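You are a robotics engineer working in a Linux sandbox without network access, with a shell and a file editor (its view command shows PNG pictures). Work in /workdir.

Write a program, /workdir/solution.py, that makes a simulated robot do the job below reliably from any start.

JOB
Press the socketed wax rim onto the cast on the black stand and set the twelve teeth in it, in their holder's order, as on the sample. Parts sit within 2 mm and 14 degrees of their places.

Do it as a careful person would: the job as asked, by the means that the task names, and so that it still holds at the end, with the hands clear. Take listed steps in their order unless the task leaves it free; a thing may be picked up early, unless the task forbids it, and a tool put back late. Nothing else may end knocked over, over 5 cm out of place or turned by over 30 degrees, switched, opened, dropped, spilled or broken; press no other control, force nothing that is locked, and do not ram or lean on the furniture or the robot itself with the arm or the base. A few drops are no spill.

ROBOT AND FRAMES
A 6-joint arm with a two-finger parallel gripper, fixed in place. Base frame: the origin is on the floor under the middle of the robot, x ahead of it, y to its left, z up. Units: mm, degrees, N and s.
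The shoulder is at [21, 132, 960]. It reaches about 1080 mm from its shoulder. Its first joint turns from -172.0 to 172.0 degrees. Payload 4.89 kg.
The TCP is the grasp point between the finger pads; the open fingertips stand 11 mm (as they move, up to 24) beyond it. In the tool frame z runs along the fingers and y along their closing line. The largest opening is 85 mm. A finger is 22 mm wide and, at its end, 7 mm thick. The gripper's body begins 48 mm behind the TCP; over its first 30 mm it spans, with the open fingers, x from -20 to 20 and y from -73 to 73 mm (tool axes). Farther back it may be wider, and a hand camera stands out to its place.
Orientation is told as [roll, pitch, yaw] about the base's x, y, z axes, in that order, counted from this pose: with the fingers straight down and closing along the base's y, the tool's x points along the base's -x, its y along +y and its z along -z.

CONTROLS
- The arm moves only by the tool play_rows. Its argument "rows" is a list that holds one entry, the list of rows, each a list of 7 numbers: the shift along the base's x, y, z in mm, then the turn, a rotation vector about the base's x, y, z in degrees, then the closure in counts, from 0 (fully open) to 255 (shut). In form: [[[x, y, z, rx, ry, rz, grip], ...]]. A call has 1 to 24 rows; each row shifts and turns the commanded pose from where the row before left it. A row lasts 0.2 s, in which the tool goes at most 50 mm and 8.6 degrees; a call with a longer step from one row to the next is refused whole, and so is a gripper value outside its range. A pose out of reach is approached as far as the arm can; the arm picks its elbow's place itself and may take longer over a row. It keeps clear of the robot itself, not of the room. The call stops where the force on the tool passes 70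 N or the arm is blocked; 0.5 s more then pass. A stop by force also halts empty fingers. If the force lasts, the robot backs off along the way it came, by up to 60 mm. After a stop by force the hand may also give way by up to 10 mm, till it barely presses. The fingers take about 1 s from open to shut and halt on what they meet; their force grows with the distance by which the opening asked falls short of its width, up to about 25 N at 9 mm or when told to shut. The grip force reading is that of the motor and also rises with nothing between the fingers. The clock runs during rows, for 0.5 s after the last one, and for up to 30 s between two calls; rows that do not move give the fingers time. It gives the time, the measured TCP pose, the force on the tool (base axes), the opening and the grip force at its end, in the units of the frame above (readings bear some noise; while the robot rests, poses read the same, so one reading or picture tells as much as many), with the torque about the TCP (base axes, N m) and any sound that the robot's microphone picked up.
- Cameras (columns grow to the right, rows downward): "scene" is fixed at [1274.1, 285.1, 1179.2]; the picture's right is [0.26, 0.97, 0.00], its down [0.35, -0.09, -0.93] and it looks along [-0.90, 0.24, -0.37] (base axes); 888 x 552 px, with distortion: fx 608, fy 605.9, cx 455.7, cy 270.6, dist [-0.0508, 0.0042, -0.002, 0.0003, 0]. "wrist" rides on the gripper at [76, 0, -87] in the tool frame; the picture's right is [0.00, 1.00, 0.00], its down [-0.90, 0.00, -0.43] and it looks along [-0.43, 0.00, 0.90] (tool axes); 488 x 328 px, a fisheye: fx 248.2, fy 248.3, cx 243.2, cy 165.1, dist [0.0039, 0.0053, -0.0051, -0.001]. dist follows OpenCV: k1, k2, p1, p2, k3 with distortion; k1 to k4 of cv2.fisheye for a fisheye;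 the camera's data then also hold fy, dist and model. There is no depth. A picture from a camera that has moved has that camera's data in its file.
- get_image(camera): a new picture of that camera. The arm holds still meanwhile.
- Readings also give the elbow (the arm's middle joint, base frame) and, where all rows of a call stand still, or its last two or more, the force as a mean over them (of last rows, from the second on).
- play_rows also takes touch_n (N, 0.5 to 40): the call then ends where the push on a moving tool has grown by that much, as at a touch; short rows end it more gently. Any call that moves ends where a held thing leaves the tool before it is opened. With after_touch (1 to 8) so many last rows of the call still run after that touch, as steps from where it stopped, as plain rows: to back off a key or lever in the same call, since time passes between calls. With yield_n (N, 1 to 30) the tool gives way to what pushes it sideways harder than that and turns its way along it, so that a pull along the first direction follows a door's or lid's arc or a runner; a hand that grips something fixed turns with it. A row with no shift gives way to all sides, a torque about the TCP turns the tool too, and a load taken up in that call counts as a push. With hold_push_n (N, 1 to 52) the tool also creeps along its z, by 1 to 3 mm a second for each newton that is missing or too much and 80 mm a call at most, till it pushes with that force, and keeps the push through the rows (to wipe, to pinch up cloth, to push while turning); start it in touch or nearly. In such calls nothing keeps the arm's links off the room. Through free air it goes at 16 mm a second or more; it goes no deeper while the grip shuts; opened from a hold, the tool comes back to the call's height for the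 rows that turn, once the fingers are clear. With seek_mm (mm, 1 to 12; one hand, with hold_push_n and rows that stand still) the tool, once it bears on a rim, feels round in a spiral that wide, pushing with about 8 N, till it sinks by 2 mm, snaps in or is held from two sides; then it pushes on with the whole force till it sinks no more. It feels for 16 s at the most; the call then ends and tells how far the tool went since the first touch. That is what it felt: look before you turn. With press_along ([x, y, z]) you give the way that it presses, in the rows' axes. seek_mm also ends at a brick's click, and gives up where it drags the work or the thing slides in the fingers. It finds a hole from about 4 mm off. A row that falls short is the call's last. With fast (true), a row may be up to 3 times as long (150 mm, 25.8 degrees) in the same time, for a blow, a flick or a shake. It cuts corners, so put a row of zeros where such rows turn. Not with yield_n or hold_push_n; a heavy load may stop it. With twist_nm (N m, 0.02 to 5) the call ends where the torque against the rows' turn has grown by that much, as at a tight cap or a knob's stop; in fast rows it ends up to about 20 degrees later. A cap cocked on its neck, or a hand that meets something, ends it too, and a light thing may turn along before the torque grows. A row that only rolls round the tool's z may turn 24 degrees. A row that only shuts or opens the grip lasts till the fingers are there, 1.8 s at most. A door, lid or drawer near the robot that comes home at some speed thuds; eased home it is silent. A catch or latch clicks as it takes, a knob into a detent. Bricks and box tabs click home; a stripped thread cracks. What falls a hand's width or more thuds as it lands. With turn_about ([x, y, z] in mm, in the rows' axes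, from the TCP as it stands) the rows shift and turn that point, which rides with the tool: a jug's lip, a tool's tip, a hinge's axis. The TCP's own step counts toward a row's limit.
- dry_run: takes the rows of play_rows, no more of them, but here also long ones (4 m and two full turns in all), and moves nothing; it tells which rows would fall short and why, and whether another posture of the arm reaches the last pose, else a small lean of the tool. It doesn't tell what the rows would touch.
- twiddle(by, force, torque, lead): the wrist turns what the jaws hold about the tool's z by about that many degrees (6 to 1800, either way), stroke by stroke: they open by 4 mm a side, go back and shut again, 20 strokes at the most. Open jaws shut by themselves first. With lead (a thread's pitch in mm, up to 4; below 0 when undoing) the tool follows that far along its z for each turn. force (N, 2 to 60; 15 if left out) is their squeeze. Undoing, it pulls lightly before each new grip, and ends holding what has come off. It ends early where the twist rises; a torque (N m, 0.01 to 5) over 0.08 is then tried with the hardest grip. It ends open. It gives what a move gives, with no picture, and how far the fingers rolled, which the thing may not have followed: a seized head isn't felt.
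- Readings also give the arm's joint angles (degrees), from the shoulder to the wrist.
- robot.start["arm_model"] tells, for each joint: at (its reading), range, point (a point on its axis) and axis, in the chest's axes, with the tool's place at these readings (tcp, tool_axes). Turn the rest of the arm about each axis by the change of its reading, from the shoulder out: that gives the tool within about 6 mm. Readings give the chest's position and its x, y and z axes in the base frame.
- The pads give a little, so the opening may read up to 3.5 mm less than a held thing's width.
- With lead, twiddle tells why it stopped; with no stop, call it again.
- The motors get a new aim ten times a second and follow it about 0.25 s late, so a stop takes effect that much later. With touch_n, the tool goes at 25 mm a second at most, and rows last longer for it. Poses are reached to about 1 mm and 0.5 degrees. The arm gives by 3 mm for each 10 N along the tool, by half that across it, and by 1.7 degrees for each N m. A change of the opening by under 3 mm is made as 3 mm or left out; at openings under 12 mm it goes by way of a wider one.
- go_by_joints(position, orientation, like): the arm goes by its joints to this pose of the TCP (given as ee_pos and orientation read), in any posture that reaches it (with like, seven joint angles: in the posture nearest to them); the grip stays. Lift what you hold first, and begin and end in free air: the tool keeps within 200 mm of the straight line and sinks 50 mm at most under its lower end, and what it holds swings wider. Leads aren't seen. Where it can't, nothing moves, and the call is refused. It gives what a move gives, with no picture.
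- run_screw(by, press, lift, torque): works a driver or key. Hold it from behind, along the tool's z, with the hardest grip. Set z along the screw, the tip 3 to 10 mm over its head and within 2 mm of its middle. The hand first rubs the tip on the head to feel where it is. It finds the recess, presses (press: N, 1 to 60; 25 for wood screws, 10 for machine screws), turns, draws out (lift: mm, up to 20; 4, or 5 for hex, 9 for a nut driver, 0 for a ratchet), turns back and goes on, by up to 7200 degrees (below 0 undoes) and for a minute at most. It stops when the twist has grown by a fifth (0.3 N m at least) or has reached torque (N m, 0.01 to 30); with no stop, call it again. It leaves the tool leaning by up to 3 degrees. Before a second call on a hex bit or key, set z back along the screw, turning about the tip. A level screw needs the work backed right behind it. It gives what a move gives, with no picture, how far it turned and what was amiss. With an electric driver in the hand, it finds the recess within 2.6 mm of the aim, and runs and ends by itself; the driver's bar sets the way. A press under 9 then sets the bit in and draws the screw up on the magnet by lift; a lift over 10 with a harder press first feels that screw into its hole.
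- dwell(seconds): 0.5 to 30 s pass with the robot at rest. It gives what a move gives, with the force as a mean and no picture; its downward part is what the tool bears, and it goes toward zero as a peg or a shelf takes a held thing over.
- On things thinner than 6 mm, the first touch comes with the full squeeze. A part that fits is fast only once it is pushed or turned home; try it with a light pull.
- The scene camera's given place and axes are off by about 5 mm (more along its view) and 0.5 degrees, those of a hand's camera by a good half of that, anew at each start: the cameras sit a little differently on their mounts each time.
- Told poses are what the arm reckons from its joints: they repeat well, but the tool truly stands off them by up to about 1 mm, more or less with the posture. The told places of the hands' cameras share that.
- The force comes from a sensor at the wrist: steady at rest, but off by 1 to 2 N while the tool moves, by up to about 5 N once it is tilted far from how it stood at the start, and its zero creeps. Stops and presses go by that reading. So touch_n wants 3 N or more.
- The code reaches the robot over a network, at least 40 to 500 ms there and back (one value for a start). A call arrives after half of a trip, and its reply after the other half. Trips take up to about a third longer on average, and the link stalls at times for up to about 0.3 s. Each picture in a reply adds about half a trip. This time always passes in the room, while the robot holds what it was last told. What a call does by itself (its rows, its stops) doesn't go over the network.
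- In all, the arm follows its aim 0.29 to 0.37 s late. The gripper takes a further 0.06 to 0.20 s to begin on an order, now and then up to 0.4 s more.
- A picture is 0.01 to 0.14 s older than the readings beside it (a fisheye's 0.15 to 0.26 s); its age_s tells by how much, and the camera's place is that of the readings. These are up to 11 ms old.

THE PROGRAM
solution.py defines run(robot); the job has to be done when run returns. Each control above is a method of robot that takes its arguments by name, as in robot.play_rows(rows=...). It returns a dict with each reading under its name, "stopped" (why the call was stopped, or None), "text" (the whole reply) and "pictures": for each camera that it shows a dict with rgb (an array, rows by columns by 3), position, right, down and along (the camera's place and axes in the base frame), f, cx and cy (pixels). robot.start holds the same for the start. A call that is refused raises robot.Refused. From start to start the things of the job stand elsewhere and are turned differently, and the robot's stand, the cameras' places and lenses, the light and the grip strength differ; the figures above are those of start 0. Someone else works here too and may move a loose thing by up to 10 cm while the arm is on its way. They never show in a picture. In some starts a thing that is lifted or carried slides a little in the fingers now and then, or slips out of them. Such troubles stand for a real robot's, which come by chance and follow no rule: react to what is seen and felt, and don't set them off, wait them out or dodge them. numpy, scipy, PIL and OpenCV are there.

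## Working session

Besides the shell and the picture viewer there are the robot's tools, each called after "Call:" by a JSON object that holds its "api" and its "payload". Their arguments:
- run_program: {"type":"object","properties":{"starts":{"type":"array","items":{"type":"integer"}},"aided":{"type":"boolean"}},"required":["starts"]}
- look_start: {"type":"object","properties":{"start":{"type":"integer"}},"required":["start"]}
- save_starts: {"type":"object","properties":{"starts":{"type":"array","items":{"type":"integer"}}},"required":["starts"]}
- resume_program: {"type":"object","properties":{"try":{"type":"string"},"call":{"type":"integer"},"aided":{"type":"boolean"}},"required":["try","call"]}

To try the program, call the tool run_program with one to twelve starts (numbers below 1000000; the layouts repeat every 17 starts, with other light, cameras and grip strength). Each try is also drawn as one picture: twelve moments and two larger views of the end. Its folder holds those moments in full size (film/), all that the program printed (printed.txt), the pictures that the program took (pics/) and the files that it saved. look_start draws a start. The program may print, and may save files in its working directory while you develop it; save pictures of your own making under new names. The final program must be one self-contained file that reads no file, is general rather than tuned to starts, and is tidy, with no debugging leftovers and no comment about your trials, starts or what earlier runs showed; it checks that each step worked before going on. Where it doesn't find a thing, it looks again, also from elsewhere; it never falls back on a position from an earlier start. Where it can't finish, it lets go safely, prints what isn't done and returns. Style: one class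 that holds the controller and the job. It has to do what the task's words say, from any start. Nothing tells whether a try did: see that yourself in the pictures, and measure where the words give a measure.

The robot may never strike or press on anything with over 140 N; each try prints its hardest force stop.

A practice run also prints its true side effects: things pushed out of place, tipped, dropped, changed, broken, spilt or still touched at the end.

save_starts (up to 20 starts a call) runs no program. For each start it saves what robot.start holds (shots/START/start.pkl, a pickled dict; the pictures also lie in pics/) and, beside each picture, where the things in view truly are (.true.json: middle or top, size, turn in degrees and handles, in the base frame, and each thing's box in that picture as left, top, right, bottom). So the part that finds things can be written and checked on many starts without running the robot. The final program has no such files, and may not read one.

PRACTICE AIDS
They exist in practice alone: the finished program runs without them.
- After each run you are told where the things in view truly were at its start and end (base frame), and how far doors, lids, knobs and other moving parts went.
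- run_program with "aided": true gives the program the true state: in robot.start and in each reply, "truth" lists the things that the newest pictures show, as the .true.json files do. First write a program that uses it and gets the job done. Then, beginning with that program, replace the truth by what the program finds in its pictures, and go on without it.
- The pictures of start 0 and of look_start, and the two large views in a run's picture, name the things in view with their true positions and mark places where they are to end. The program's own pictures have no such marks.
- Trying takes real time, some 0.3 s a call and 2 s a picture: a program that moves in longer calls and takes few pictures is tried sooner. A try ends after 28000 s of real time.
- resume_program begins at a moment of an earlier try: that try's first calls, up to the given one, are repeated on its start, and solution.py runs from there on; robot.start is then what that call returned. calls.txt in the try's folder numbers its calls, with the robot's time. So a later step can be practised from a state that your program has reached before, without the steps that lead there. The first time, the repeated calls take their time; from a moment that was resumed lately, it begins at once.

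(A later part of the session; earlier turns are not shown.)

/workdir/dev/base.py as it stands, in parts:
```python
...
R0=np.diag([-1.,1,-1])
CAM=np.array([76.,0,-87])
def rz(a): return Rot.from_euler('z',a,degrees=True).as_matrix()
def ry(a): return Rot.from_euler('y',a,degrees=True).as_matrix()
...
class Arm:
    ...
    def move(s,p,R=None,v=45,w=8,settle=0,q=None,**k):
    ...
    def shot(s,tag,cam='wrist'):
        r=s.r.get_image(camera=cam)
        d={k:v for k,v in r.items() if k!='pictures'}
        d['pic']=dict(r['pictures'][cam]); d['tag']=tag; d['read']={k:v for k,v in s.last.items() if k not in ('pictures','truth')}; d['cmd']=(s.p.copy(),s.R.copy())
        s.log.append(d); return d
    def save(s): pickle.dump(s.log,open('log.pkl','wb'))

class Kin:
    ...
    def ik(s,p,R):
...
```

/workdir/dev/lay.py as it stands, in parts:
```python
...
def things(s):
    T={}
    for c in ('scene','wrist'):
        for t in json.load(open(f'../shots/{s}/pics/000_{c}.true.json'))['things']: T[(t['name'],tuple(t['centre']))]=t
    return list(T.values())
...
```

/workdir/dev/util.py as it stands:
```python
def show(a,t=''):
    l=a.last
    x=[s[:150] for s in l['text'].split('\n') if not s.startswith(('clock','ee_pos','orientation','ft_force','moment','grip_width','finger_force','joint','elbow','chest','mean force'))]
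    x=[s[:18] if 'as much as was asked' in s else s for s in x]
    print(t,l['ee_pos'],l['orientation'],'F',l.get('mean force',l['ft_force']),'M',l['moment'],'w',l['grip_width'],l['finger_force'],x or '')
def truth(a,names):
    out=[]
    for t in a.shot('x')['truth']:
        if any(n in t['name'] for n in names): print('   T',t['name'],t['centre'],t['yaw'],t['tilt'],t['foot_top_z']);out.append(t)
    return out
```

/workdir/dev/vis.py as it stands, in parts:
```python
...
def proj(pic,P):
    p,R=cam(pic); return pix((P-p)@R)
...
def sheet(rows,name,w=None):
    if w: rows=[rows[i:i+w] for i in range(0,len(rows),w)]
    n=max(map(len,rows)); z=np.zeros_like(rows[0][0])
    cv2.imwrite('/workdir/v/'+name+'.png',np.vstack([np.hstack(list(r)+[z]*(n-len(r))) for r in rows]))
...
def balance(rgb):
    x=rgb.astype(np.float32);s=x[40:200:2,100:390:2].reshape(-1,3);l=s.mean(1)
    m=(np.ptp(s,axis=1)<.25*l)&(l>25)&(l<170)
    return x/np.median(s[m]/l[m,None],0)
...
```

View /workdir/v/a.png

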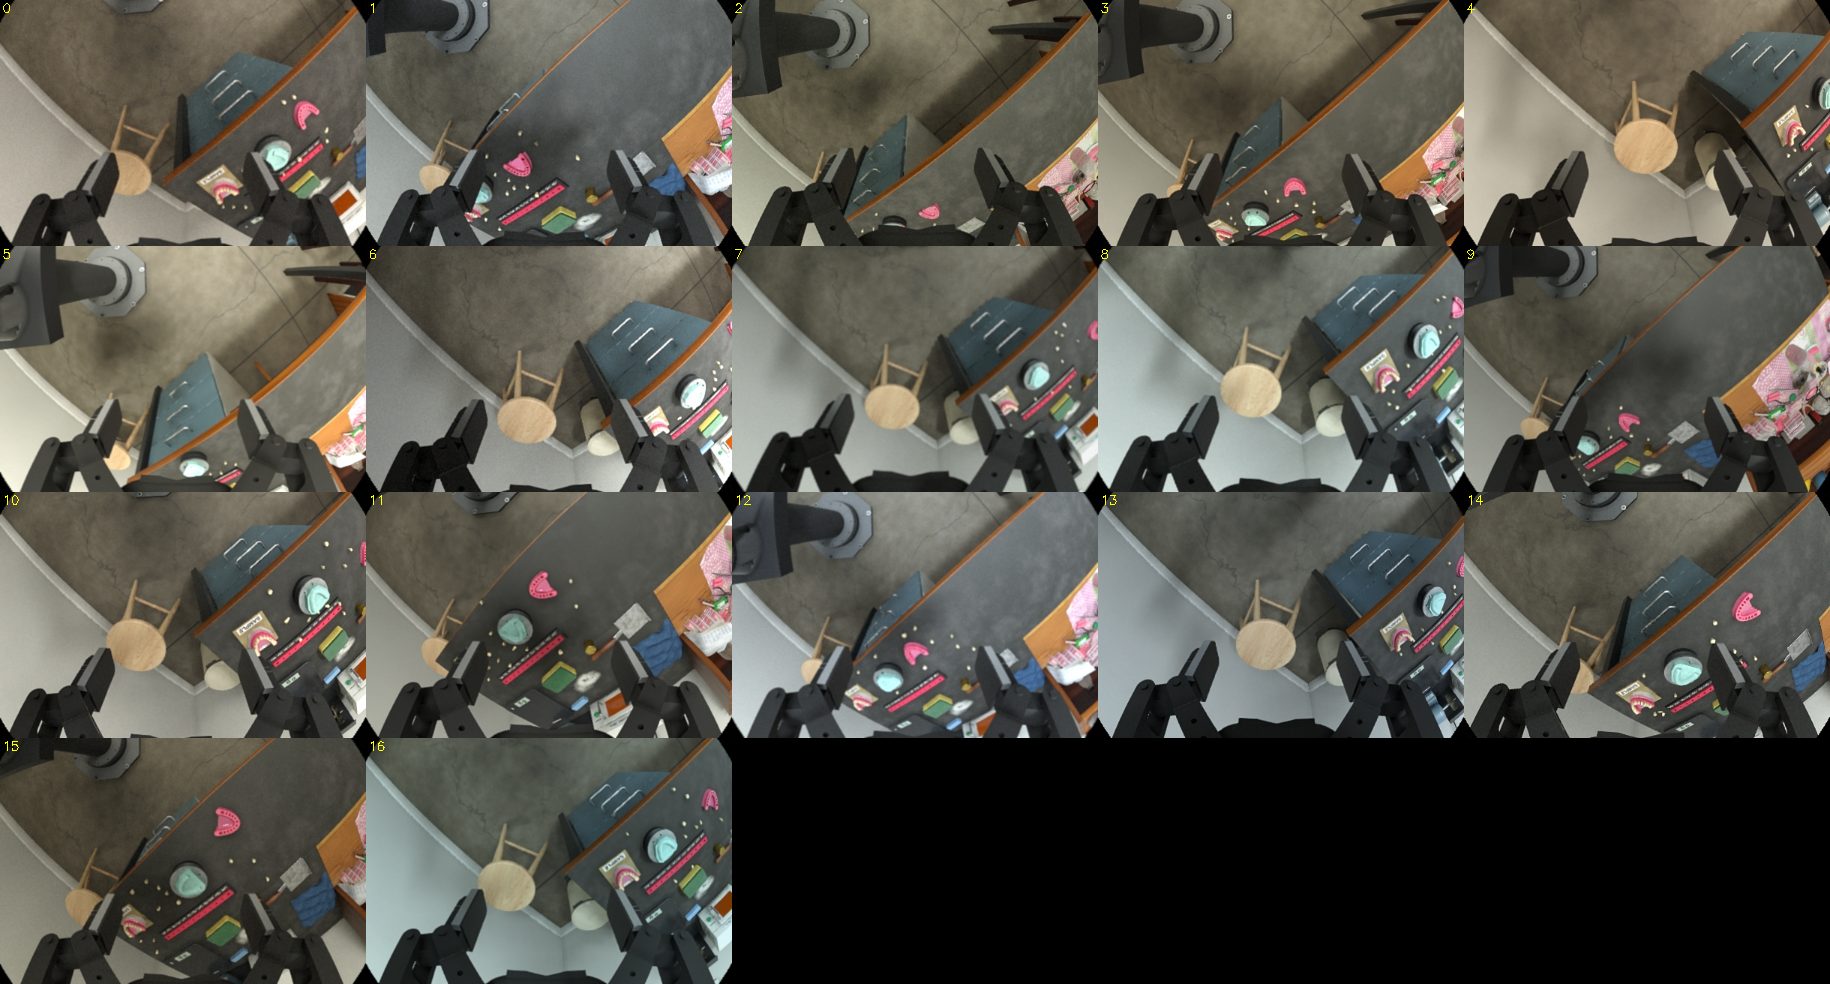

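```bash
cd /workdir/dev && python -c "
from lay import *
for s in range(17):
    st=pickle.load(open(f'../shots/{s}/start.pkl','rb'));p=st['pictures']['scene']
    c=p['position']+p['along']*(780-p['position'][2])/p['along'][2]
    print(s,c.round(),[t['centre'] for t in things(s) if 'stand' in t['name']])
"
```

```text
0 [297. 546. 780.] [[643.0, 477.0, 809.0]]
1 [342. 477. 780.] [[536.0, 386.0, 809.0]]
2 [530. 659. 780.] [[626.0, 423.0, 809.0]]
3 [486. 663. 780.] [[610.0, 437.0, 809.0]]
4 [248. 800. 780.] [[599.0, 506.0, 809.0]]
5 [ -98. 1089.  780.] [[551.0, 478.0, 809.0]]
6 [355. 480. 780.] [[702.0, 374.0, 809.0]]
7 [ 10. 951. 780.] [[707.0, 369.0, 809.0]]
8 [273. 348. 780.] [[578.0, 327.0, 809.0]]
9 [342. 439. 780.] [[668.0, 333.0, 809.0]]
10 [ 212. 1147.  780.] [[562.0, 481.0, 809.0]]
11 [284. 776. 780.] [[599.0, 313.0, 809.0]]
12 [ 97. 522. 780.] [[480.0, 408.0, 809.0]]
13 [337. 258. 780.] [[636.0, 235.0, 809.0]]
14 [365. 727. 780.] [[588.0, 363.0, 809.0]]
15 [401. 815. 780.] [[485.0, 494.0, 809.0]]
16 [-34. 994. 780.] [[659.0, 385.0, 809.0]]
```

```bash
cd /workdir && cat > dev/e8.py <<'EOF'
def aim(t,yaw,tilt,elev,dist):
    R=rz(yaw)@ry(-tilt)@R0
    return np.array(t,float)-rz(yaw)@ry(elev)@[dist,0,0]-R@CAM,R
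def run(robot):
    a=Arm(robot);K=Kin(robot.start);T={}
    def go(p,R,tag):
        p=np.array(p,float)
        while K.ik(p,R) is None and np.hypot(*p[:2])>700: p[:2]*=.99
        a.move(p,R,settle=2)
        for t in a.shot(tag)['truth']: T[t['name']]=t
    for az in (5,40):
        go(rz(az)@[560,0,1100],rz(az)@R0,'look')
    h=np.array(T['tooth holder']['centre']);R=rz(45)@R0
    for u,v in ((-210,-70),(-210,-210),(-20,-210),(170,-210),(170,-70),(-20,-70)):
        go(h+rz(-45)@[u,v,244]-R@CAM,R,'survey')
    c=np.array(T['cast stand']['centre'])+[0,0,20]
    for yaw,tilt,el,d in ((45,0,85,145),(-50,35,50,110),(40,35,50,110),(150,35,50,110),(160,0,75,145)): go(*aim(c,yaw,tilt,el,d),'cast')
    c=np.array(T['socketed wax rim']['centre'])+[0,0,8]
    for yaw,tilt,el,d in ((130,25,62,165),(45,0,85,190),(-40,25,62,165)): go(*aim(c,yaw,tilt,el,d),'rim')
    a.save()
    if abs(h[0]-721)<2 and abs(h[1]-552)<2:
        print(robot.dry_run(rows=[[[0,0,10,0,0,0,0]]]));print(robot.dry_run(rows=[[[0,0,10,0,0,0,0],[600,0,10,0,0,0,0]]]))
EOF
cat dev/base.py dev/util.py dev/e8.py > solution.py
```

```text
(no output)
```

Call:
{"api": "run_program", "payload": {"starts": [17,18,19,20,21,22,23,24,25,26,27,28], "aided": true}}

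```text
start 17: the program crashed; ended at 8 s after 4 calls; force stops 0; side effects: none; picture: runs/014_start17/film.png
truly, at the start (base frame, mm): cast stand middle [643.0, 477.0, 809.0], turned -180.0 degrees; large cheek tooth middle [670.0, 571.0, 795.0], turned 156.0 degrees; small cheek tooth middle [519.0, 483.0, 787.0], turned -21.0 degrees; small cheek tooth middle [840.0, 414.0, 787.0], turned -148.0 degrees; pointed tooth middle [847.0, 454.0, 788.0], turned -178.0 degrees; narrow front tooth middle [717.0, 536.0, 795.0], turned -163.0 degrees; wide front tooth middle [627.0, 668.0, 783.0], turned 137.0 degrees; wide front tooth middle [593.0, 651.0, 783.0], turned 97.0 degrees; narrow front tooth middle [835.0, 383.0, 787.0], turned 121.0 degrees; pointed tooth middle [506.0, 508.0, 788.0], turned 2.0 degrees; small cheek tooth middle [699.0, 416.0, 787.0], turned 128.0 degrees; small cheek tooth middle [752.0, 491.0, 795.0], turned 172.0 degrees; large cheek tooth middle [844.0, 494.0, 787.0], turned -87.0 degrees; socketed wax rim middle [543.0, 550.0, 788.0], turned -37.0 degrees
truly, at the end (base frame, mm): cast stand middle [643.0, 477.0, 809.0], turned -180.0 degrees; large cheek tooth middle [670.0, 571.0, 795.0], turned 156.0 degrees; small cheek tooth middle [519.0, 483.0, 787.0], turned -21.0 degrees; small cheek tooth middle [840.0, 414.0, 787.0], turned -148.0 degrees; pointed tooth middle [847.0, 454.0, 788.0], turned -178.0 degrees; narrow front tooth middle [717.0, 536.0, 795.0], turned -163.0 degrees; wide front tooth middle [627.0, 668.0, 783.0], turned 137.0 degrees; wide front tooth middle [593.0, 651.0, 783.0], turned 97.0 degrees; narrow front tooth middle [835.0, 383.0, 787.0], turned 121.0 degrees; pointed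 tooth middle [506.0, 508.0, 788.0], turned 2.0 degrees; small cheek tooth middle [699.0, 416.0, 787.0], turned 128.0 degrees; small cheek tooth middle [752.0, 491.0, 795.0], turned 172.0 degrees; large cheek tooth middle [844.0, 494.0, 787.0], turned -87.0 degrees; socketed wax rim middle [543.0, 550.0, 788.0], turned -37.0 degrees; sample denture middle [746.0, 364.0, 803.0], turned -49.0 degrees
Traceback (most recent call last):
  File "solution.py", line 110, in run
    h=np.array(T['tooth holder']['centre']);R=rz(45)@R0
               ~^^^^^^^^^^^^^^^^
KeyError: 'tooth holder'

start 18: the program ran to its end; ended at 52 s after 32 calls; force stops 0; side effects: none; picture: runs/014_start18/film.png
truly, at the start (base frame, mm): cast stand middle [536.0, 386.0, 809.0], turned 53.0 degrees; large cheek tooth middle [556.0, 544.0, 795.0], turned 2.0 degrees; small cheek tooth middle [377.0, 514.0, 787.0], turned 16.0 degrees; pointed tooth middle [403.0, 548.0, 788.0], turned -131.0 degrees; wide front tooth middle [708.0, 367.0, 783.0], turned -104.0 degrees; narrow front tooth middle [512.0, 474.0, 787.0], turned -74.0 degrees; pointed tooth middle [439.0, 429.0, 788.0], turned 147.0 degrees; small cheek tooth middle [533.0, 520.0, 787.0], turned 137.0 degrees; large cheek tooth middle [751.0, 409.0, 787.0], turned 26.0 degrees; socketed wax rim middle [466.0, 508.0, 788.0], turned 128.0 degrees
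truly, at the end (base frame, mm): cast stand middle [536.0, 386.0, 809.0], turned 53.0 degrees; large cheek tooth middle [556.0, 544.0, 795.0], turned 2.0 degrees; small cheek tooth middle [539.0, 485.0, 787.0], turned -60.0 degrees; small cheek tooth middle [377.0, 514.0, 787.0], turned 16.0 degrees; pointed tooth middle [403.0, 548.0, 788.0], turned -131.0 degrees; narrow front tooth middle [500.0, 439.0, 783.0], turned 75.0 degrees; wide front tooth middle [708.0, 367.0, 783.0], turned -104.0 degrees; wide front tooth middle [440.0, 640.0, 788.0], turned -118.0 degrees; narrow front tooth middle [512.0, 474.0, 787.0], turned -74.0 degrees; pointed tooth middle [439.0, 429.0, 788.0], turned 147.0 degrees; small cheek tooth middle [533.0, 520.0, 787.0], turned 137.0 degrees; small cheek tooth middle [562.0, 463.0, 787.0], turned 119.0 degrees; large cheek tooth middle [751.0, 409.0, 787.0], turned 26.0 degrees; socketed wax rim middle [466.0, 508.0, 788.0], turned 128.0 degrees; tooth holder middle [615.0, 516.0, 786.0], turned -45.0 degrees; tall snuffing thimble middle [558.0, 686.0, 797.0], turned -45.0 degrees
truly, parts that move: curing box door turns from 0 (shut) to 115 (open) degrees: 0 at the start, 0 to 0 on the way, 0 at the end; start button slides from 0 (shut) to 3 (open) mm: -0 at the start, -0 to -0 on the way, -0 at the end; top drawer slides from 0 (shut) to 320 (open) mm: 0 at the start, 0 to 0 on the way, 0 at the end; tooth box lid turns from 0 (shut) to 170 (open) degrees: -0 at the start, -0 to -0 on the way, -0 at the end; kitchen scale tare button slides from 0 (shut) to 2 (open) mm: -0 at the start, -0 to -0 on the way, -0 at the end

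start 19: the program crashed; ended at 7 s after 4 calls; force stops 0; side effects: none; picture: runs/014_start19/film.png
truly, at the start (base frame, mm): cast stand middle [626.0, 423.0, 809.0], turned -148.0 degrees; large cheek tooth middle [746.0, 387.0, 787.0], turned 8.0 degrees; small cheek tooth middle [784.0, 309.0, 787.0], turned -76.0 degrees; pointed tooth middle [945.0, 298.0, 788.0], turned 124.0 degrees; narrow front tooth middle [580.0, 367.0, 783.0], turned 69.0 degrees; wide front tooth middle [719.0, 303.0, 788.0], turned 130.0 degrees; wide front tooth middle [664.0, 345.0, 788.0], turned 165.0 degrees; narrow front tooth middle [766.0, 360.0, 787.0], turned 97.0 degrees; pointed tooth middle [688.0, 299.0, 788.0], turned 41.0 degrees; small cheek tooth middle [666.0, 556.0, 787.0], turned -110.0 degrees; small cheek tooth middle [733.0, 257.0, 787.0], turned -150.0 degrees; large cheek tooth middle [698.0, 365.0, 787.0], turned 10.0 degrees; socketed wax rim middle [558.0, 544.0, 788.0], turned 127.0 degrees
truly, at the end (base frame, mm): cast stand middle [626.0, 423.0, 809.0], turned -148.0 degrees; large cheek tooth middle [746.0, 387.0, 787.0], turned 8.0 degrees; small cheek tooth middle [784.0, 309.0, 787.0], turned -76.0 degrees; pointed tooth middle [945.0, 298.0, 788.0], turned 124.0 degrees; narrow front tooth middle [580.0, 367.0, 783.0], turned 69.0 degrees; wide front tooth middle [719.0, 303.0, 788.0], turned 130.0 degrees; wide front tooth middle [664.0, 345.0, 788.0], turned 165.0 degrees; narrow front tooth middle [766.0, 360.0, 787.0], turned 97.0 degrees; pointed tooth middle [688.0, 299.0, 788.0], turned 41.0 degrees; small cheek tooth middle [666.0, 556.0, 787.0], turned -110.0 degrees; small cheek tooth middle [733.0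, 257.0, 787.0], turned -150.0 degrees; large cheek tooth middle [698.0, 365.0, 787.0], turned 10.0 degrees; socketed wax rim middle [558.0, 544.0, 788.0], turned 127.0 degrees
Traceback (most recent call last):
  File "solution.py", line 110, in run
    h=np.array(T['tooth holder']['centre']);R=rz(45)@R0
               ~^^^^^^^^^^^^^^^^
KeyError: 'tooth holder'

start 20: the program ran to its end; ended at 45 s after 32 calls; force stops 0; side effects: none; picture: runs/014_start20/film.png
truly, at the start (base frame, mm): cast stand middle [610.0, 437.0, 809.0], turned -82.0 degrees; large cheek tooth middle [576.0, 567.0, 787.0], turned -173.0 degrees; small cheek tooth middle [726.0, 400.0, 787.0], turned 86.0 degrees; small cheek tooth middle [660.0, 345.0, 787.0], turned -98.0 degrees; pointed tooth middle [569.0, 622.0, 788.0], turned -120.0 degrees; narrow front tooth middle [523.0, 473.0, 783.0], turned -68.0 degrees; wide front tooth middle [893.0, 358.0, 788.0], turned -95.0 degrees; wide front tooth middle [835.0, 319.0, 788.0], turned -60.0 degrees; narrow front tooth middle [692.0, 354.0, 787.0], turned 139.0 degrees; pointed tooth middle [554.0, 509.0, 788.0], turned 114.0 degrees; small cheek tooth middle [837.0, 433.0, 787.0], turned -26.0 degrees; small cheek tooth middle [578.0, 348.0, 787.0], turned -53.0 degrees; large cheek tooth middle [613.0, 626.0, 787.0], turned -39.0 degrees; socketed wax rim middle [494.0, 555.0, 788.0], turned -81.0 degrees
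truly, at the end (base frame, mm): cast stand middle [610.0, 437.0, 809.0], turned -82.0 degrees; large cheek tooth middle [576.0, 567.0, 787.0], turned -173.0 degrees; small cheek tooth middle [726.0, 400.0, 787.0], turned 86.0 degrees; small cheek tooth middle [660.0, 345.0, 787.0], turned -98.0 degrees; pointed tooth middle [569.0, 622.0, 788.0], turned -120.0 degrees; narrow front tooth middle [523.0, 473.0, 783.0], turned -68.0 degrees; wide front tooth middle [893.0, 358.0, 788.0], turned -95.0 degrees; wide front tooth middle [835.0, 319.0, 788.0], turned -60.0 degrees; narrow front tooth middle [692.0, 354.0, 787.0], turned 139.0 degrees; pointed tooth middle [554.0, 509.0, 788.0], turned 114.0 degrees; small cheek tooth middle [837.0, 433.0, 787.0], turned -26.0 degrees; small cheek tooth middle [578.0, 348.0, 787.0], turned -53.0 degrees; large cheek tooth middle [613.0, 626.0, 787.0], turned -39.0 degrees; socketed wax rim middle [494.0, 555.0, 788.0], turned -81.0 degrees; tall snuffing thimble middle [665.0, 651.0, 797.0], turned -45.0 degrees; tooth holder middle [721.0, 481.0, 786.0], turned -45.0 degrees
truly, parts that move: kitchen scale tare button slides from 0 (shut) to 2 (open) mm: -0 at the start, -0 to -0 on the way, -0 at the end

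start 21: the program crashed; ended at 8 s after 4 calls; force stops 0; side effects: none; picture: runs/014_start21/film.png
truly, at the start (base frame, mm): cast stand middle [599.0, 506.0, 809.0], turned -47.0 degrees; large cheek tooth middle [508.0, 539.0, 787.0], turned 144.0 degrees; small cheek tooth middle [503.0, 643.0, 787.0], turned 40.0 degrees; small cheek tooth middle [541.0, 679.0, 787.0], turned 71.0 degrees; pointed tooth middle [788.0, 456.0, 788.0], turned 69.0 degrees; narrow front tooth middle [642.0, 547.0, 783.0], turned -20.0 degrees; wide front tooth middle [503.0, 571.0, 788.0], turned -19.0 degrees; wide front tooth middle [543.0, 573.0, 788.0], turned 89.0 degrees; narrow front tooth middle [647.0, 448.0, 787.0], turned 122.0 degrees; pointed tooth middle [456.0, 603.0, 788.0], turned 145.0 degrees; small cheek tooth middle [792.0, 548.0, 787.0], turned 60.0 degrees; small cheek tooth middle [608.0, 626.0, 783.0], turned 123.0 degrees; large cheek tooth middle [806.0, 436.0, 787.0], turned 66.0 degrees; socketed wax rim middle [408.0, 644.0, 788.0], turned -49.0 degrees
truly, at the end (base frame, mm): cast stand middle [599.0, 506.0, 809.0], turned -47.0 degrees; large cheek tooth middle [508.0, 539.0, 787.0], turned 144.0 degrees; small cheek tooth middle [503.0, 643.0, 787.0], turned 40.0 degrees; small cheek tooth middle [541.0, 679.0, 787.0], turned 71.0 degrees; pointed tooth middle [788.0, 456.0, 788.0], turned 69.0 degrees; narrow front tooth middle [642.0, 547.0, 783.0], turned -20.0 degrees; wide front tooth middle [503.0, 571.0, 788.0], turned -19.0 degrees; wide front tooth middle [543.0, 573.0, 788.0], turned 89.0 degrees; narrow front tooth middle [647.0, 448.0, 787.0], turned 122.0 degrees; pointed tooth middle [456.0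, 603.0, 788.0], turned 145.0 degrees; small cheek tooth middle [792.0, 548.0, 787.0], turned 60.0 degrees; small cheek tooth middle [608.0, 626.0, 783.0], turned 123.0 degrees; large cheek tooth middle [806.0, 436.0, 787.0], turned 66.0 degrees; socketed wax rim middle [408.0, 644.0, 788.0], turned -49.0 degrees; sample denture middle [711.0, 400.0, 803.0], turned -49.0 degrees
Traceback (most recent call last):
  File "solution.py", line 110, in run
    h=np.array(T['tooth holder']['centre']);R=rz(45)@R0
               ~^^^^^^^^^^^^^^^^
KeyError: 'tooth holder'

start 22: the program crashed; ended at 6 s after 4 calls; force stops 0; side effects: none; picture: runs/014_start22/film.png
truly, at the start (base frame, mm): cast stand middle [551.0, 478.0, 809.0], turned 165.0 degrees; large cheek tooth middle [711.0, 472.0, 787.0], turned -134.0 degrees; small cheek tooth middle [856.0, 402.0, 787.0], turned 3.0 degrees; small cheek tooth middle [633.0, 576.0, 787.0], turned 132.0 degrees; pointed tooth middle [570.0, 582.0, 788.0], turned -77.0 degrees; narrow front tooth middle [601.0, 726.0, 783.0], turned -50.0 degrees; wide front tooth middle [457.0, 636.0, 788.0], turned 56.0 degrees; wide front tooth middle [634.0, 538.0, 788.0], turned -127.0 degrees; narrow front tooth middle [698.0, 416.0, 787.0], turned -167.0 degrees; pointed tooth middle [680.0, 494.0, 788.0], turned 40.0 degrees; small cheek tooth middle [815.0, 526.0, 787.0], turned 94.0 degrees; small cheek tooth middle [583.0, 619.0, 787.0], turned 92.0 degrees; large cheek tooth middle [890.0, 443.0, 787.0], turned -35.0 degrees; socketed wax rim middle [519.0, 697.0, 788.0], turned 54.0 degrees; sample denture middle [746.0, 364.0, 803.0], turned -49.0 degrees; tooth holder middle [721.0, 552.0, 786.0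], turned -45.0 degrees
truly, at the end (base frame, mm): cast stand middle [551.0, 478.0, 809.0], turned 165.0 degrees; large cheek tooth middle [711.0, 472.0, 787.0], turned -134.0 degrees; small cheek tooth middle [856.0, 402.0, 787.0], turned 3.0 degrees; small cheek tooth middle [633.0, 576.0, 787.0], turned 132.0 degrees; pointed tooth middle [570.0, 582.0, 788.0], turned -77.0 degrees; narrow front tooth middle [601.0, 726.0, 783.0], turned -50.0 degrees; wide front tooth middle [457.0, 636.0, 788.0], turned 56.0 degrees; wide front tooth middle [634.0, 538.0, 788.0], turned -127.0 degrees; narrow front tooth middle [698.0, 416.0, 787.0], turned -167.0 degrees; pointed tooth middle [680.0, 494.0, 788.0], turned 40.0 degrees; small cheek tooth middle [815.0, 526.0, 787.0], turned 94.0 degrees; small cheek tooth middle [583.0, 619.0, 787.0], turned 92.0 degrees; large cheek tooth middle [890.0, 443.0, 787.0], turned -35.0 degrees; socketed wax rim middle [519.0, 697.0, 788.0], turned 54.0 degrees; sample denture middle [746.0, 364.0, 803.0], turned -49.0 degrees
Traceback (most recent call last):
  File "solution.py", line 110, in run
    h=np.array(T['tooth holder']['centre']);R=rz(45)@R0
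               ~^^^^^^^^^^^^^^^^
KeyError: 'tooth holder'

start 23: the program crashed; ended at 6 s after 4 calls; force stops 0; side effects: none; picture: runs/014_start23/film.png
truly, at the start (base frame, mm): cast stand middle [702.0, 374.0, 809.0], turned -109.0 degrees; socketed wax rim middle [512.0, 521.0, 788.0], turned 137.0 degrees
truly, at the end (base frame, mm): cast stand middle [702.0, 374.0, 809.0], turned -109.0 degrees; socketed wax rim middle [512.0, 521.0, 788.0], turned 137.0 degrees
Traceback (most recent call last):
  File "solution.py", line 110, in run
    h=np.array(T['tooth holder']['centre']);R=rz(45)@R0
               ~^^^^^^^^^^^^^^^^
KeyError: 'tooth holder'

start 24: the program crashed; ended at 7 s after 4 calls; force stops 0; side effects: none; picture: runs/014_start24/film.png
truly, at the start (base frame, mm): cast stand middle [708.0, 369.0, 809.0], turned 64.0 degrees; socketed wax rim middle [556.0, 624.0, 788.0], turned 23.0 degrees
truly, at the end (base frame, mm): cast stand middle [708.0, 369.0, 809.0], turned 64.0 degrees; socketed wax rim middle [556.0, 624.0, 788.0], turned 23.0 degrees
Traceback (most recent call last):
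  File "solution.py", line 110, in run
    h=np.array(T['tooth holder']['centre']);R=rz(45)@R0
               ~^^^^^^^^^^^^^^^^
KeyError: 'tooth holder'

start 25: the program ran to its end; ended at 49 s after 32 calls; force stops 0; side effects: none; picture: runs/014_start25/film.png
truly, at the start (base frame, mm): cast stand middle [578.0, 327.0, 809.0], turned -49.0 degrees; large cheek tooth middle [792.0, 315.0, 787.0], turned -91.0 degrees; small cheek tooth middle [654.0, 305.0, 787.0], turned 115.0 degrees; pointed tooth middle [468.0, 368.0, 788.0], turned -135.0 degrees; narrow front tooth middle [475.0, 576.0, 783.0], turned 3.0 degrees; wide front tooth middle [455.0, 393.0, 788.0], turned -72.0 degrees; wide front tooth middle [776.0, 277.0, 788.0], turned 103.0 degrees; narrow front tooth middle [617.0, 389.0, 787.0], turned -108.0 degrees; pointed tooth middle [532.0, 441.0, 788.0], turned -109.0 degrees; small cheek tooth middle [724.0, 333.0, 795.0], turned 142.0 degrees; small cheek tooth middle [733.0, 278.0, 787.0], turned -115.0 degrees; large cheek tooth middle [674.0, 477.0, 785.0], turned 131.0 degrees; socketed wax rim middle [472.0, 472.0, 788.0], turned 180.0 degrees
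truly, at the end (base frame, mm): cast stand middle [578.0, 327.0, 809.0], turned -49.0 degrees; large cheek tooth middle [792.0, 315.0, 787.0], turned -91.0 degrees; small cheek tooth middle [654.0, 305.0, 787.0], turned 115.0 degrees; small cheek tooth middle [551.0, 401.0, 787.0], turned 128.0 degrees; pointed tooth middle [468.0, 368.0, 788.0], turned -135.0 degrees; narrow front tooth middle [475.0, 576.0, 783.0], turned 3.0 degrees; wide front tooth middle [455.0, 393.0, 788.0], turned -72.0 degrees; wide front tooth middle [776.0, 277.0, 788.0], turned 103.0 degrees; narrow front tooth middle [617.0, 389.0, 787.0], turned -108.0 degrees; pointed tooth middle [532.0, 441.0, 788.0], turned -109.0 degrees; small cheek tooth middle [724.0, 333.0, 795.0], turned 142.0 degrees; small cheek tooth middle [733.0, 278.0, 787.0], turned -115.0 degrees; large cheek tooth middle [674.0, 477.0, 785.0], turned 131.0 degrees; socketed wax rim middle [472.0, 472.0, 788.0], turned 180.0 degrees; tall snuffing thimble middle [594.0, 580.0, 797.0], turned -45.0 degrees; tooth holder middle [657.0, 424.0, 786.0], turned -42.0 degrees
truly, parts that move: kitchen scale tare button slides from 0 (shut) to 2 (open) mm: -0 at the start, -0 to -0 on the way, -0 at the end

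start 26: the program crashed; ended at 8 s after 4 calls; force stops 0; side effects: none; picture: runs/014_start26/film.png
truly, at the start (base frame, mm): cast stand middle [668.0, 333.0, 809.0], turned -139.0 degrees; large cheek tooth middle [636.0, 489.0, 787.0], turned 1.0 degrees; small cheek tooth middle [516.0, 463.0, 787.0], turned 53.0 degrees; small cheek tooth middle [775.0, 274.0, 787.0], turned -54.0 degrees; pointed tooth middle [652.0, 546.0, 788.0], turned 128.0 degrees; narrow front tooth middle [739.0, 299.0, 783.0], turned -18.0 degrees; wide front tooth middle [603.0, 416.0, 788.0], turned -5.0 degrees; wide front tooth middle [645.0, 419.0, 788.0], turned -60.0 degrees; narrow front tooth middle [873.0, 247.0, 787.0], turned -36.0 degrees; pointed tooth middle [918.0, 260.0, 788.0], turned -73.0 degrees; small cheek tooth middle [659.0, 216.0, 787.0], turned -83.0 degrees; small cheek tooth middle [867.0, 316.0, 787.0], turned 5.0 degrees; large cheek tooth middle [725.0, 250.0, 787.0], turned 45.0 degrees; socketed wax rim middle [571.0, 478.0, 788.0], turned -44.0 degrees; tall snuffing thimble middle [700.0, 545.0, 797.0], turned -45.0 degrees
truly, at the end (base frame, mm): cast stand middle [668.0, 333.0, 809.0], turned -139.0 degrees; large cheek tooth middle [636.0, 489.0, 787.0], turned 1.0 degrees; small cheek tooth middle [516.0, 463.0, 787.0], turned 53.0 degrees; small cheek tooth middle [775.0, 274.0, 787.0], turned -54.0 degrees; pointed tooth middle [652.0, 546.0, 788.0], turned 128.0 degrees; narrow front tooth middle [739.0, 299.0, 783.0], turned -18.0 degrees; wide front tooth middle [603.0, 416.0, 788.0], turned -5.0 degrees; wide front tooth middle [645.0, 419.0, 788.0], turned -60.0 degrees; narrow front tooth middle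 [873.0, 247.0, 787.0], turned -36.0 degrees; pointed tooth middle [918.0, 260.0, 788.0], turned -73.0 degrees; small cheek tooth middle [659.0, 216.0, 787.0], turned -83.0 degrees; small cheek tooth middle [867.0, 316.0, 787.0], turned 5.0 degrees; large cheek tooth middle [725.0, 250.0, 787.0], turned 45.0 degrees; socketed wax rim middle [571.0, 478.0, 788.0], turned -44.0 degrees; tall snuffing thimble middle [700.0, 545.0, 797.0], turned -45.0 degrees
Traceback (most recent call last):
  File "solution.py", line 110, in run
    h=np.array(T['tooth holder']['centre']);R=rz(45)@R0
               ~^^^^^^^^^^^^^^^^
KeyError: 'tooth holder'

start 27: the program ran to its end; ended at 59 s after 32 calls; force stops 0; side effects: none; picture: runs/014_start27/film.png
truly, at the start (base frame, mm): cast stand middle [561.0, 481.0, 809.0], turned -40.0 degrees; large cheek tooth middle [565.0, 374.0, 787.0], turned 72.0 degrees; small cheek tooth middle [595.0, 566.0, 784.0], turned 11.0 degrees; small cheek tooth middle [582.0, 601.0, 795.0], turned 121.0 degrees; pointed tooth middle [481.0, 597.0, 788.0], turned -123.0 degrees; narrow front tooth middle [635.0, 513.0, 783.0], turned 76.0 degrees; wide front tooth middle [685.0, 491.0, 796.0], turned -35.0 degrees; wide front tooth middle [636.0, 441.0, 783.0], turned 66.0 degrees; narrow front tooth middle [495.0, 514.0, 787.0], turned 2.0 degrees; pointed tooth middle [613.0, 538.0, 783.0], turned 65.0 degrees; small cheek tooth middle [613.0, 645.0, 787.0], turned 110.0 degrees; small cheek tooth middle [435.0, 611.0, 787.0], turned -156.0 degrees; large cheek tooth middle [439.0, 515.0, 787.0], turned 152.0 degrees; socketed wax rim middle [426.0, 694.0, 788.0], turned -57.0 degrees; tall snuffing thimble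 middle [594.0, 721.0, 797.0], turned -45.0 degrees
truly, at the end (base frame, mm): cast stand middle [561.0, 481.0, 809.0], turned -40.0 degrees; large cheek tooth middle [565.0, 374.0, 787.0], turned 72.0 degrees; small cheek tooth middle [595.0, 566.0, 784.0], turned 11.0 degrees; small cheek tooth middle [582.0, 601.0, 795.0], turned 121.0 degrees; pointed tooth middle [481.0, 597.0, 788.0], turned -123.0 degrees; narrow front tooth middle [635.0, 513.0, 783.0], turned 76.0 degrees; wide front tooth middle [685.0, 491.0, 796.0], turned -35.0 degrees; wide front tooth middle [636.0, 441.0, 783.0], turned 66.0 degrees; narrow front tooth middle [495.0, 514.0, 787.0], turned 2.0 degrees; pointed tooth middle [613.0, 538.0, 783.0], turned 65.0 degrees; small cheek tooth middle [613.0, 645.0, 787.0], turned 110.0 degrees; small cheek tooth middle [435.0, 611.0, 787.0], turned -156.0 degrees; large cheek tooth middle [439.0, 515.0, 787.0], turned 152.0 degrees; socketed wax rim middle [426.0, 694.0, 788.0], turned -57.0 degrees; tall snuffing thimble middle [594.0, 721.0, 797.0], turned -45.0 degrees; hot rim plate middle [568.0, 804.0, 789.0], turned -42.0 degrees
truly, parts that move: kitchen scale tare button slides from 0 (shut) to 2 (open) mm: -0 at the start, -0 to -0 on the way, -0 at the end

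start 28: the program ran to its end; ended at 54 s after 32 calls; force stops 0; side effects: none; picture: runs/014_start28/film.png
truly, at the start (base frame, mm): cast stand middle [599.0, 313.0, 809.0], turned 129.0 degrees; large cheek tooth middle [688.0, 430.0, 787.0], turned -71.0 degrees; small cheek tooth middle [627.0, 240.0, 787.0], turned -131.0 degrees; small cheek tooth middle [536.0, 227.0, 787.0], turned -55.0 degrees; pointed tooth middle [549.0, 465.0, 788.0], turned 0.0 degrees; narrow front tooth middle [679.0, 299.0, 783.0], turned -125.0 degrees; wide front tooth middle [739.0, 281.0, 788.0], turned 88.0 degrees; wide front tooth middle [720.0, 248.0, 788.0], turned -175.0 degrees; narrow front tooth middle [805.0, 200.0, 787.0], turned -125.0 degrees; pointed tooth middle [659.0, 274.0, 788.0], turned 44.0 degrees; small cheek tooth middle [677.0, 336.0, 787.0], turned -62.0 degrees; small cheek tooth middle [484.0, 449.0, 787.0], turned -96.0 degrees; large cheek tooth middle [699.0, 224.0, 787.0], turned 153.0 degrees; socketed wax rim middle [501.0, 378.0, 788.0], turned 26.0 degrees
truly, at the end (base frame, mm): cast stand middle [599.0, 313.0, 809.0], turned 129.0 degrees; large cheek tooth middle [688.0, 430.0, 787.0], turned -71.0 degrees; small cheek tooth middle [627.0, 240.0, 787.0], turned -131.0 degrees; small cheek tooth middle [536.0, 227.0, 787.0], turned -55.0 degrees; pointed tooth middle [549.0, 465.0, 788.0], turned 0.0 degrees; narrow front tooth middle [679.0, 299.0, 783.0], turned -125.0 degrees; wide front tooth middle [739.0, 281.0, 788.0], turned 88.0 degrees; wide front tooth middle [720.0, 248.0, 788.0], turned -175.0 degrees; narrow front tooth middle [805.0, 200.0, 787.0], turned -125.0 degrees; pointed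 tooth middle [659.0, 274.0, 788.0], turned 44.0 degrees; small cheek tooth middle [677.0, 336.0, 787.0], turned -62.0 degrees; small cheek tooth middle [484.0, 449.0, 787.0], turned -96.0 degrees; large cheek tooth middle [699.0, 224.0, 787.0], turned 153.0 degrees; socketed wax rim middle [501.0, 378.0, 788.0], turned 26.0 degrees; tall snuffing thimble middle [665.0, 509.0, 797.0], turned -45.0 degrees; tooth holder middle [721.0, 339.0, 786.0], turned -45.0 degrees
truly, parts that move: kitchen scale tare button slides from 0 (shut) to 2 (open) mm: -0 at the start, -0 to -0 on the way, -0 at the end
```

```bash
cd /workdir/dev && python -c "
from vis import *
rows=[]
for s in (18,20,25,27,28):
    L=pickle.load(open(f'../runs/014_start{s}/log.pkl','rb'))
    rows.append([L[i]['pic']['rgb'][:,:,::-1] for i in (1,2,5,9)])
sheet(rows,'a')"
```

```text
(no output)
```

View /workdir/v/a.png

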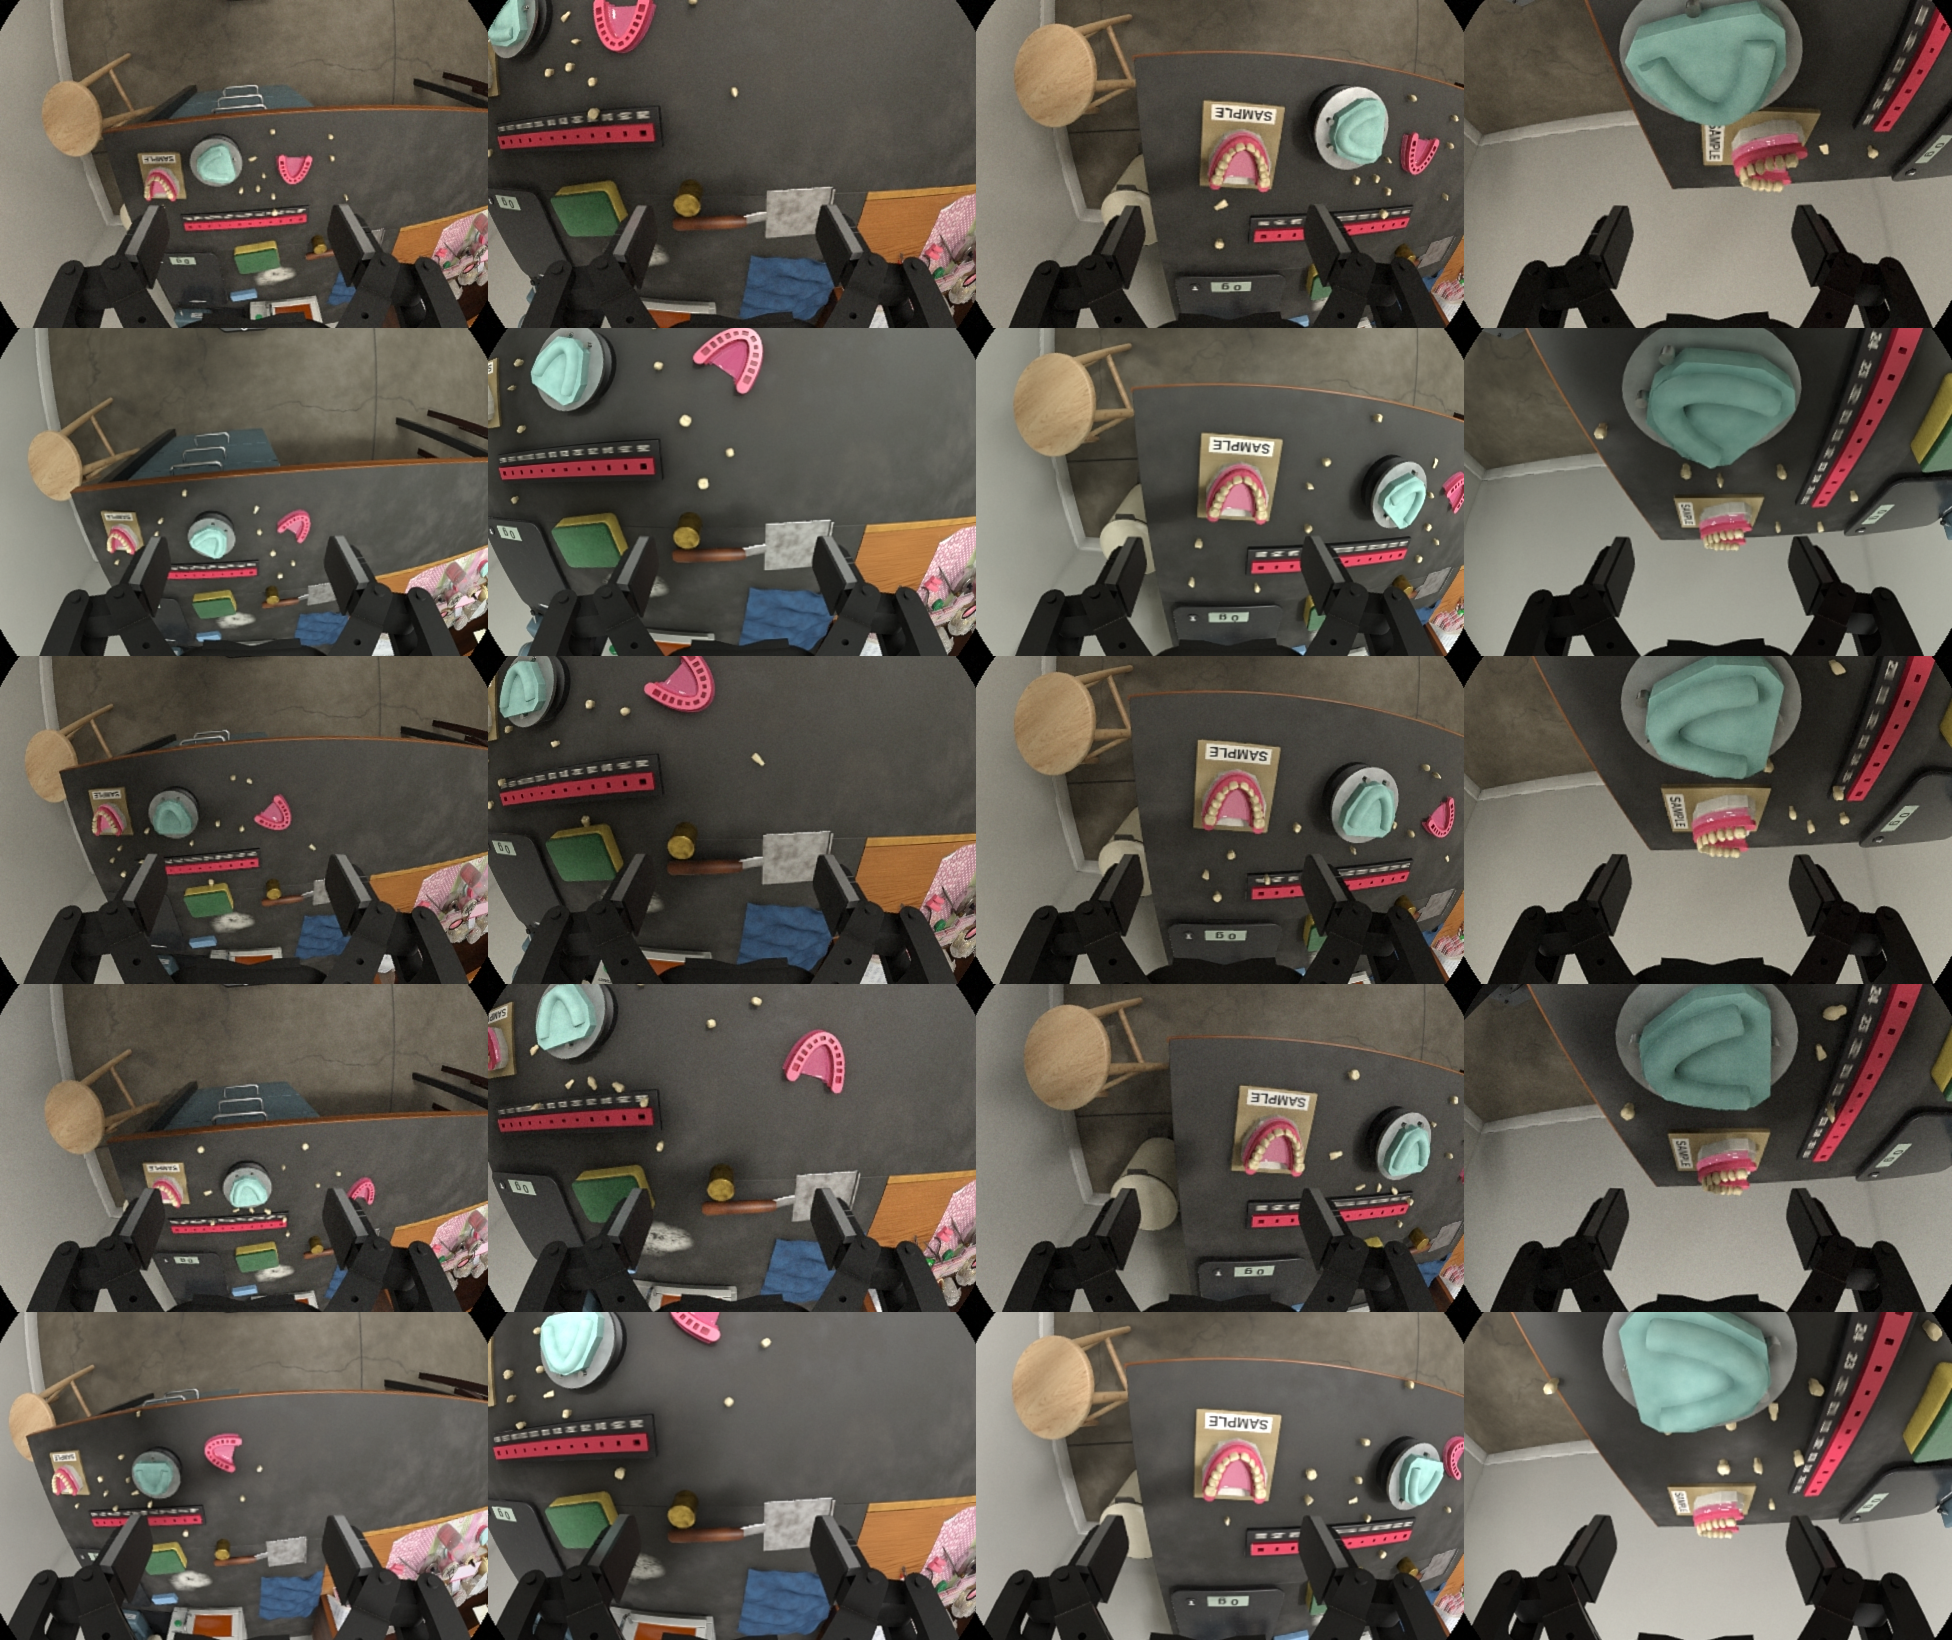

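```bash
cd /workdir/dev && cat > o1.py <<'EOF'
from vis import *
M=np.ones((328,488),np.uint8)
P=np.array([[135,190],[180,190],[180,262],[168,300],[244,300],[244,328],[0,328],[0,262],[20,290],[85,245],[108,238]])
for q in (P,P*[-1,1]+[487,0]): cv2.fillPoly(M,[q.astype(np.int32)],0)
yy,xx=np.mgrid[:328,:488];M[np.hypot(xx-243,yy-165)>255]=0
rows=[]
for s in (25,27):
    L=pickle.load(open(f'../runs/014_start{s}/log.pkl','rb'))
    h=[t for d in L for t in d['truth'] if 'holder' in t['name']][0]
    u,v=np.meshgrid(np.arange(-480,400),np.arange(330,-330,-1))
    X=np.stack([u,v,0*u-6],-1)@rz(-45).T+h['centre']
    O=[]
    for d in L[1:8]:
        m=proj(d['pic'],X).astype(np.float32);o=cv2.remap(balance(d['pic']['rgb']).astype(np.float32),m,None,1);o[cv2.remap(M,m,None,0)==0]=np.nan;O.append(o)
    O=np.array(O);med=np.nanmedian(O,0)
    sat=np.ptp(O,axis=3)/(O.max(3)+15)
    X=np.stack([u*2,v*2,0*u-786],-1)@rz(-45).T+h['centre']
    fl=cv2.remap(L[5]['pic']['rgb'],proj(L[5]['pic'],X).astype(np.float32),None,1)
    rows.append([np.nan_to_num(med)[...,::-1].clip(0,255).astype(np.uint8),fl[...,::-1] if s==27 else cv2.applyColorMap((np.nan_to_num(np.nanmin(sat,0))*800).clip(0,255).astype(np.uint8),cv2.COLORMAP_JET)])
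sheet(rows,'a')
T={}
for s in (18,20,25,27,28):
    L=pickle.load(open(f'../runs/014_start{s}/log.pkl','rb'));h=[t for d in L for t in d['truth'] if 'holder' in t['name']][0]
    for d in L:
        for t in d['truth']: T[t['name']]=((rz(45)@(np.array(t['centre'])-h['centre'])).round(),t.get('size'),t.get('foot_top_z'))
for k,v in T.items(): print(k,v)
EOF
python o1.py 2>/dev/null
```

```text
cast stand (array([ -68., -105.,   23.]), [88.0, 88.0, 57.0], [780.0, 837.0])
large cheek tooth (array([ 66., -97.,   1.]), [10.0, 11.0, 13.0], [780.0, 793.0])
small cheek tooth (array([-245.,  -90.,    1.]), [7.0, 9.0, 14.0], [780.0, 794.0])
pointed tooth (array([  2., -90.,   2.]), [8.0, 8.0, 16.0], [780.0, 796.0])
wide front tooth (array([ 64., -65.,   2.]), [9.0, 6.0, 16.0], [780.0, 796.0])
socketed wax rim (array([-183., -128.,    2.]), [65.0, 59.0, 16.0], [780.0, 796.0])
sample denture (array([ 150., -115.,   17.]), [84.0, 98.0, 47.0], [780.0, 827.0])
tooth holder (array([0., 0., 0.]), [268.0, 46.0, 13.0], [780.0, 793.0])
narrow front tooth (array([158., -39.,   1.]), [7.0, 6.0, 14.0], [780.0, 794.0])
tall snuffing thimble (array([-160.,   81.,   11.]), [30.0, 29.0, 34.0], [780.0, 814.0])
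hot rim plate (array([-236.,  120.,    3.]), [202.0, 75.0, 18.0], [780.0, 798.0])
sponge (array([-21., 105.,  10.]), None, None)
kitchen scale tare button (array([210., 104.,  13.]), None, None)
top drawer (array([  -6.,  -24., -174.]), None, None)
kitchen scale (array([155., 190.,   3.]), [170.0, 220.0, 18.0], [780.0, 798.0])
```

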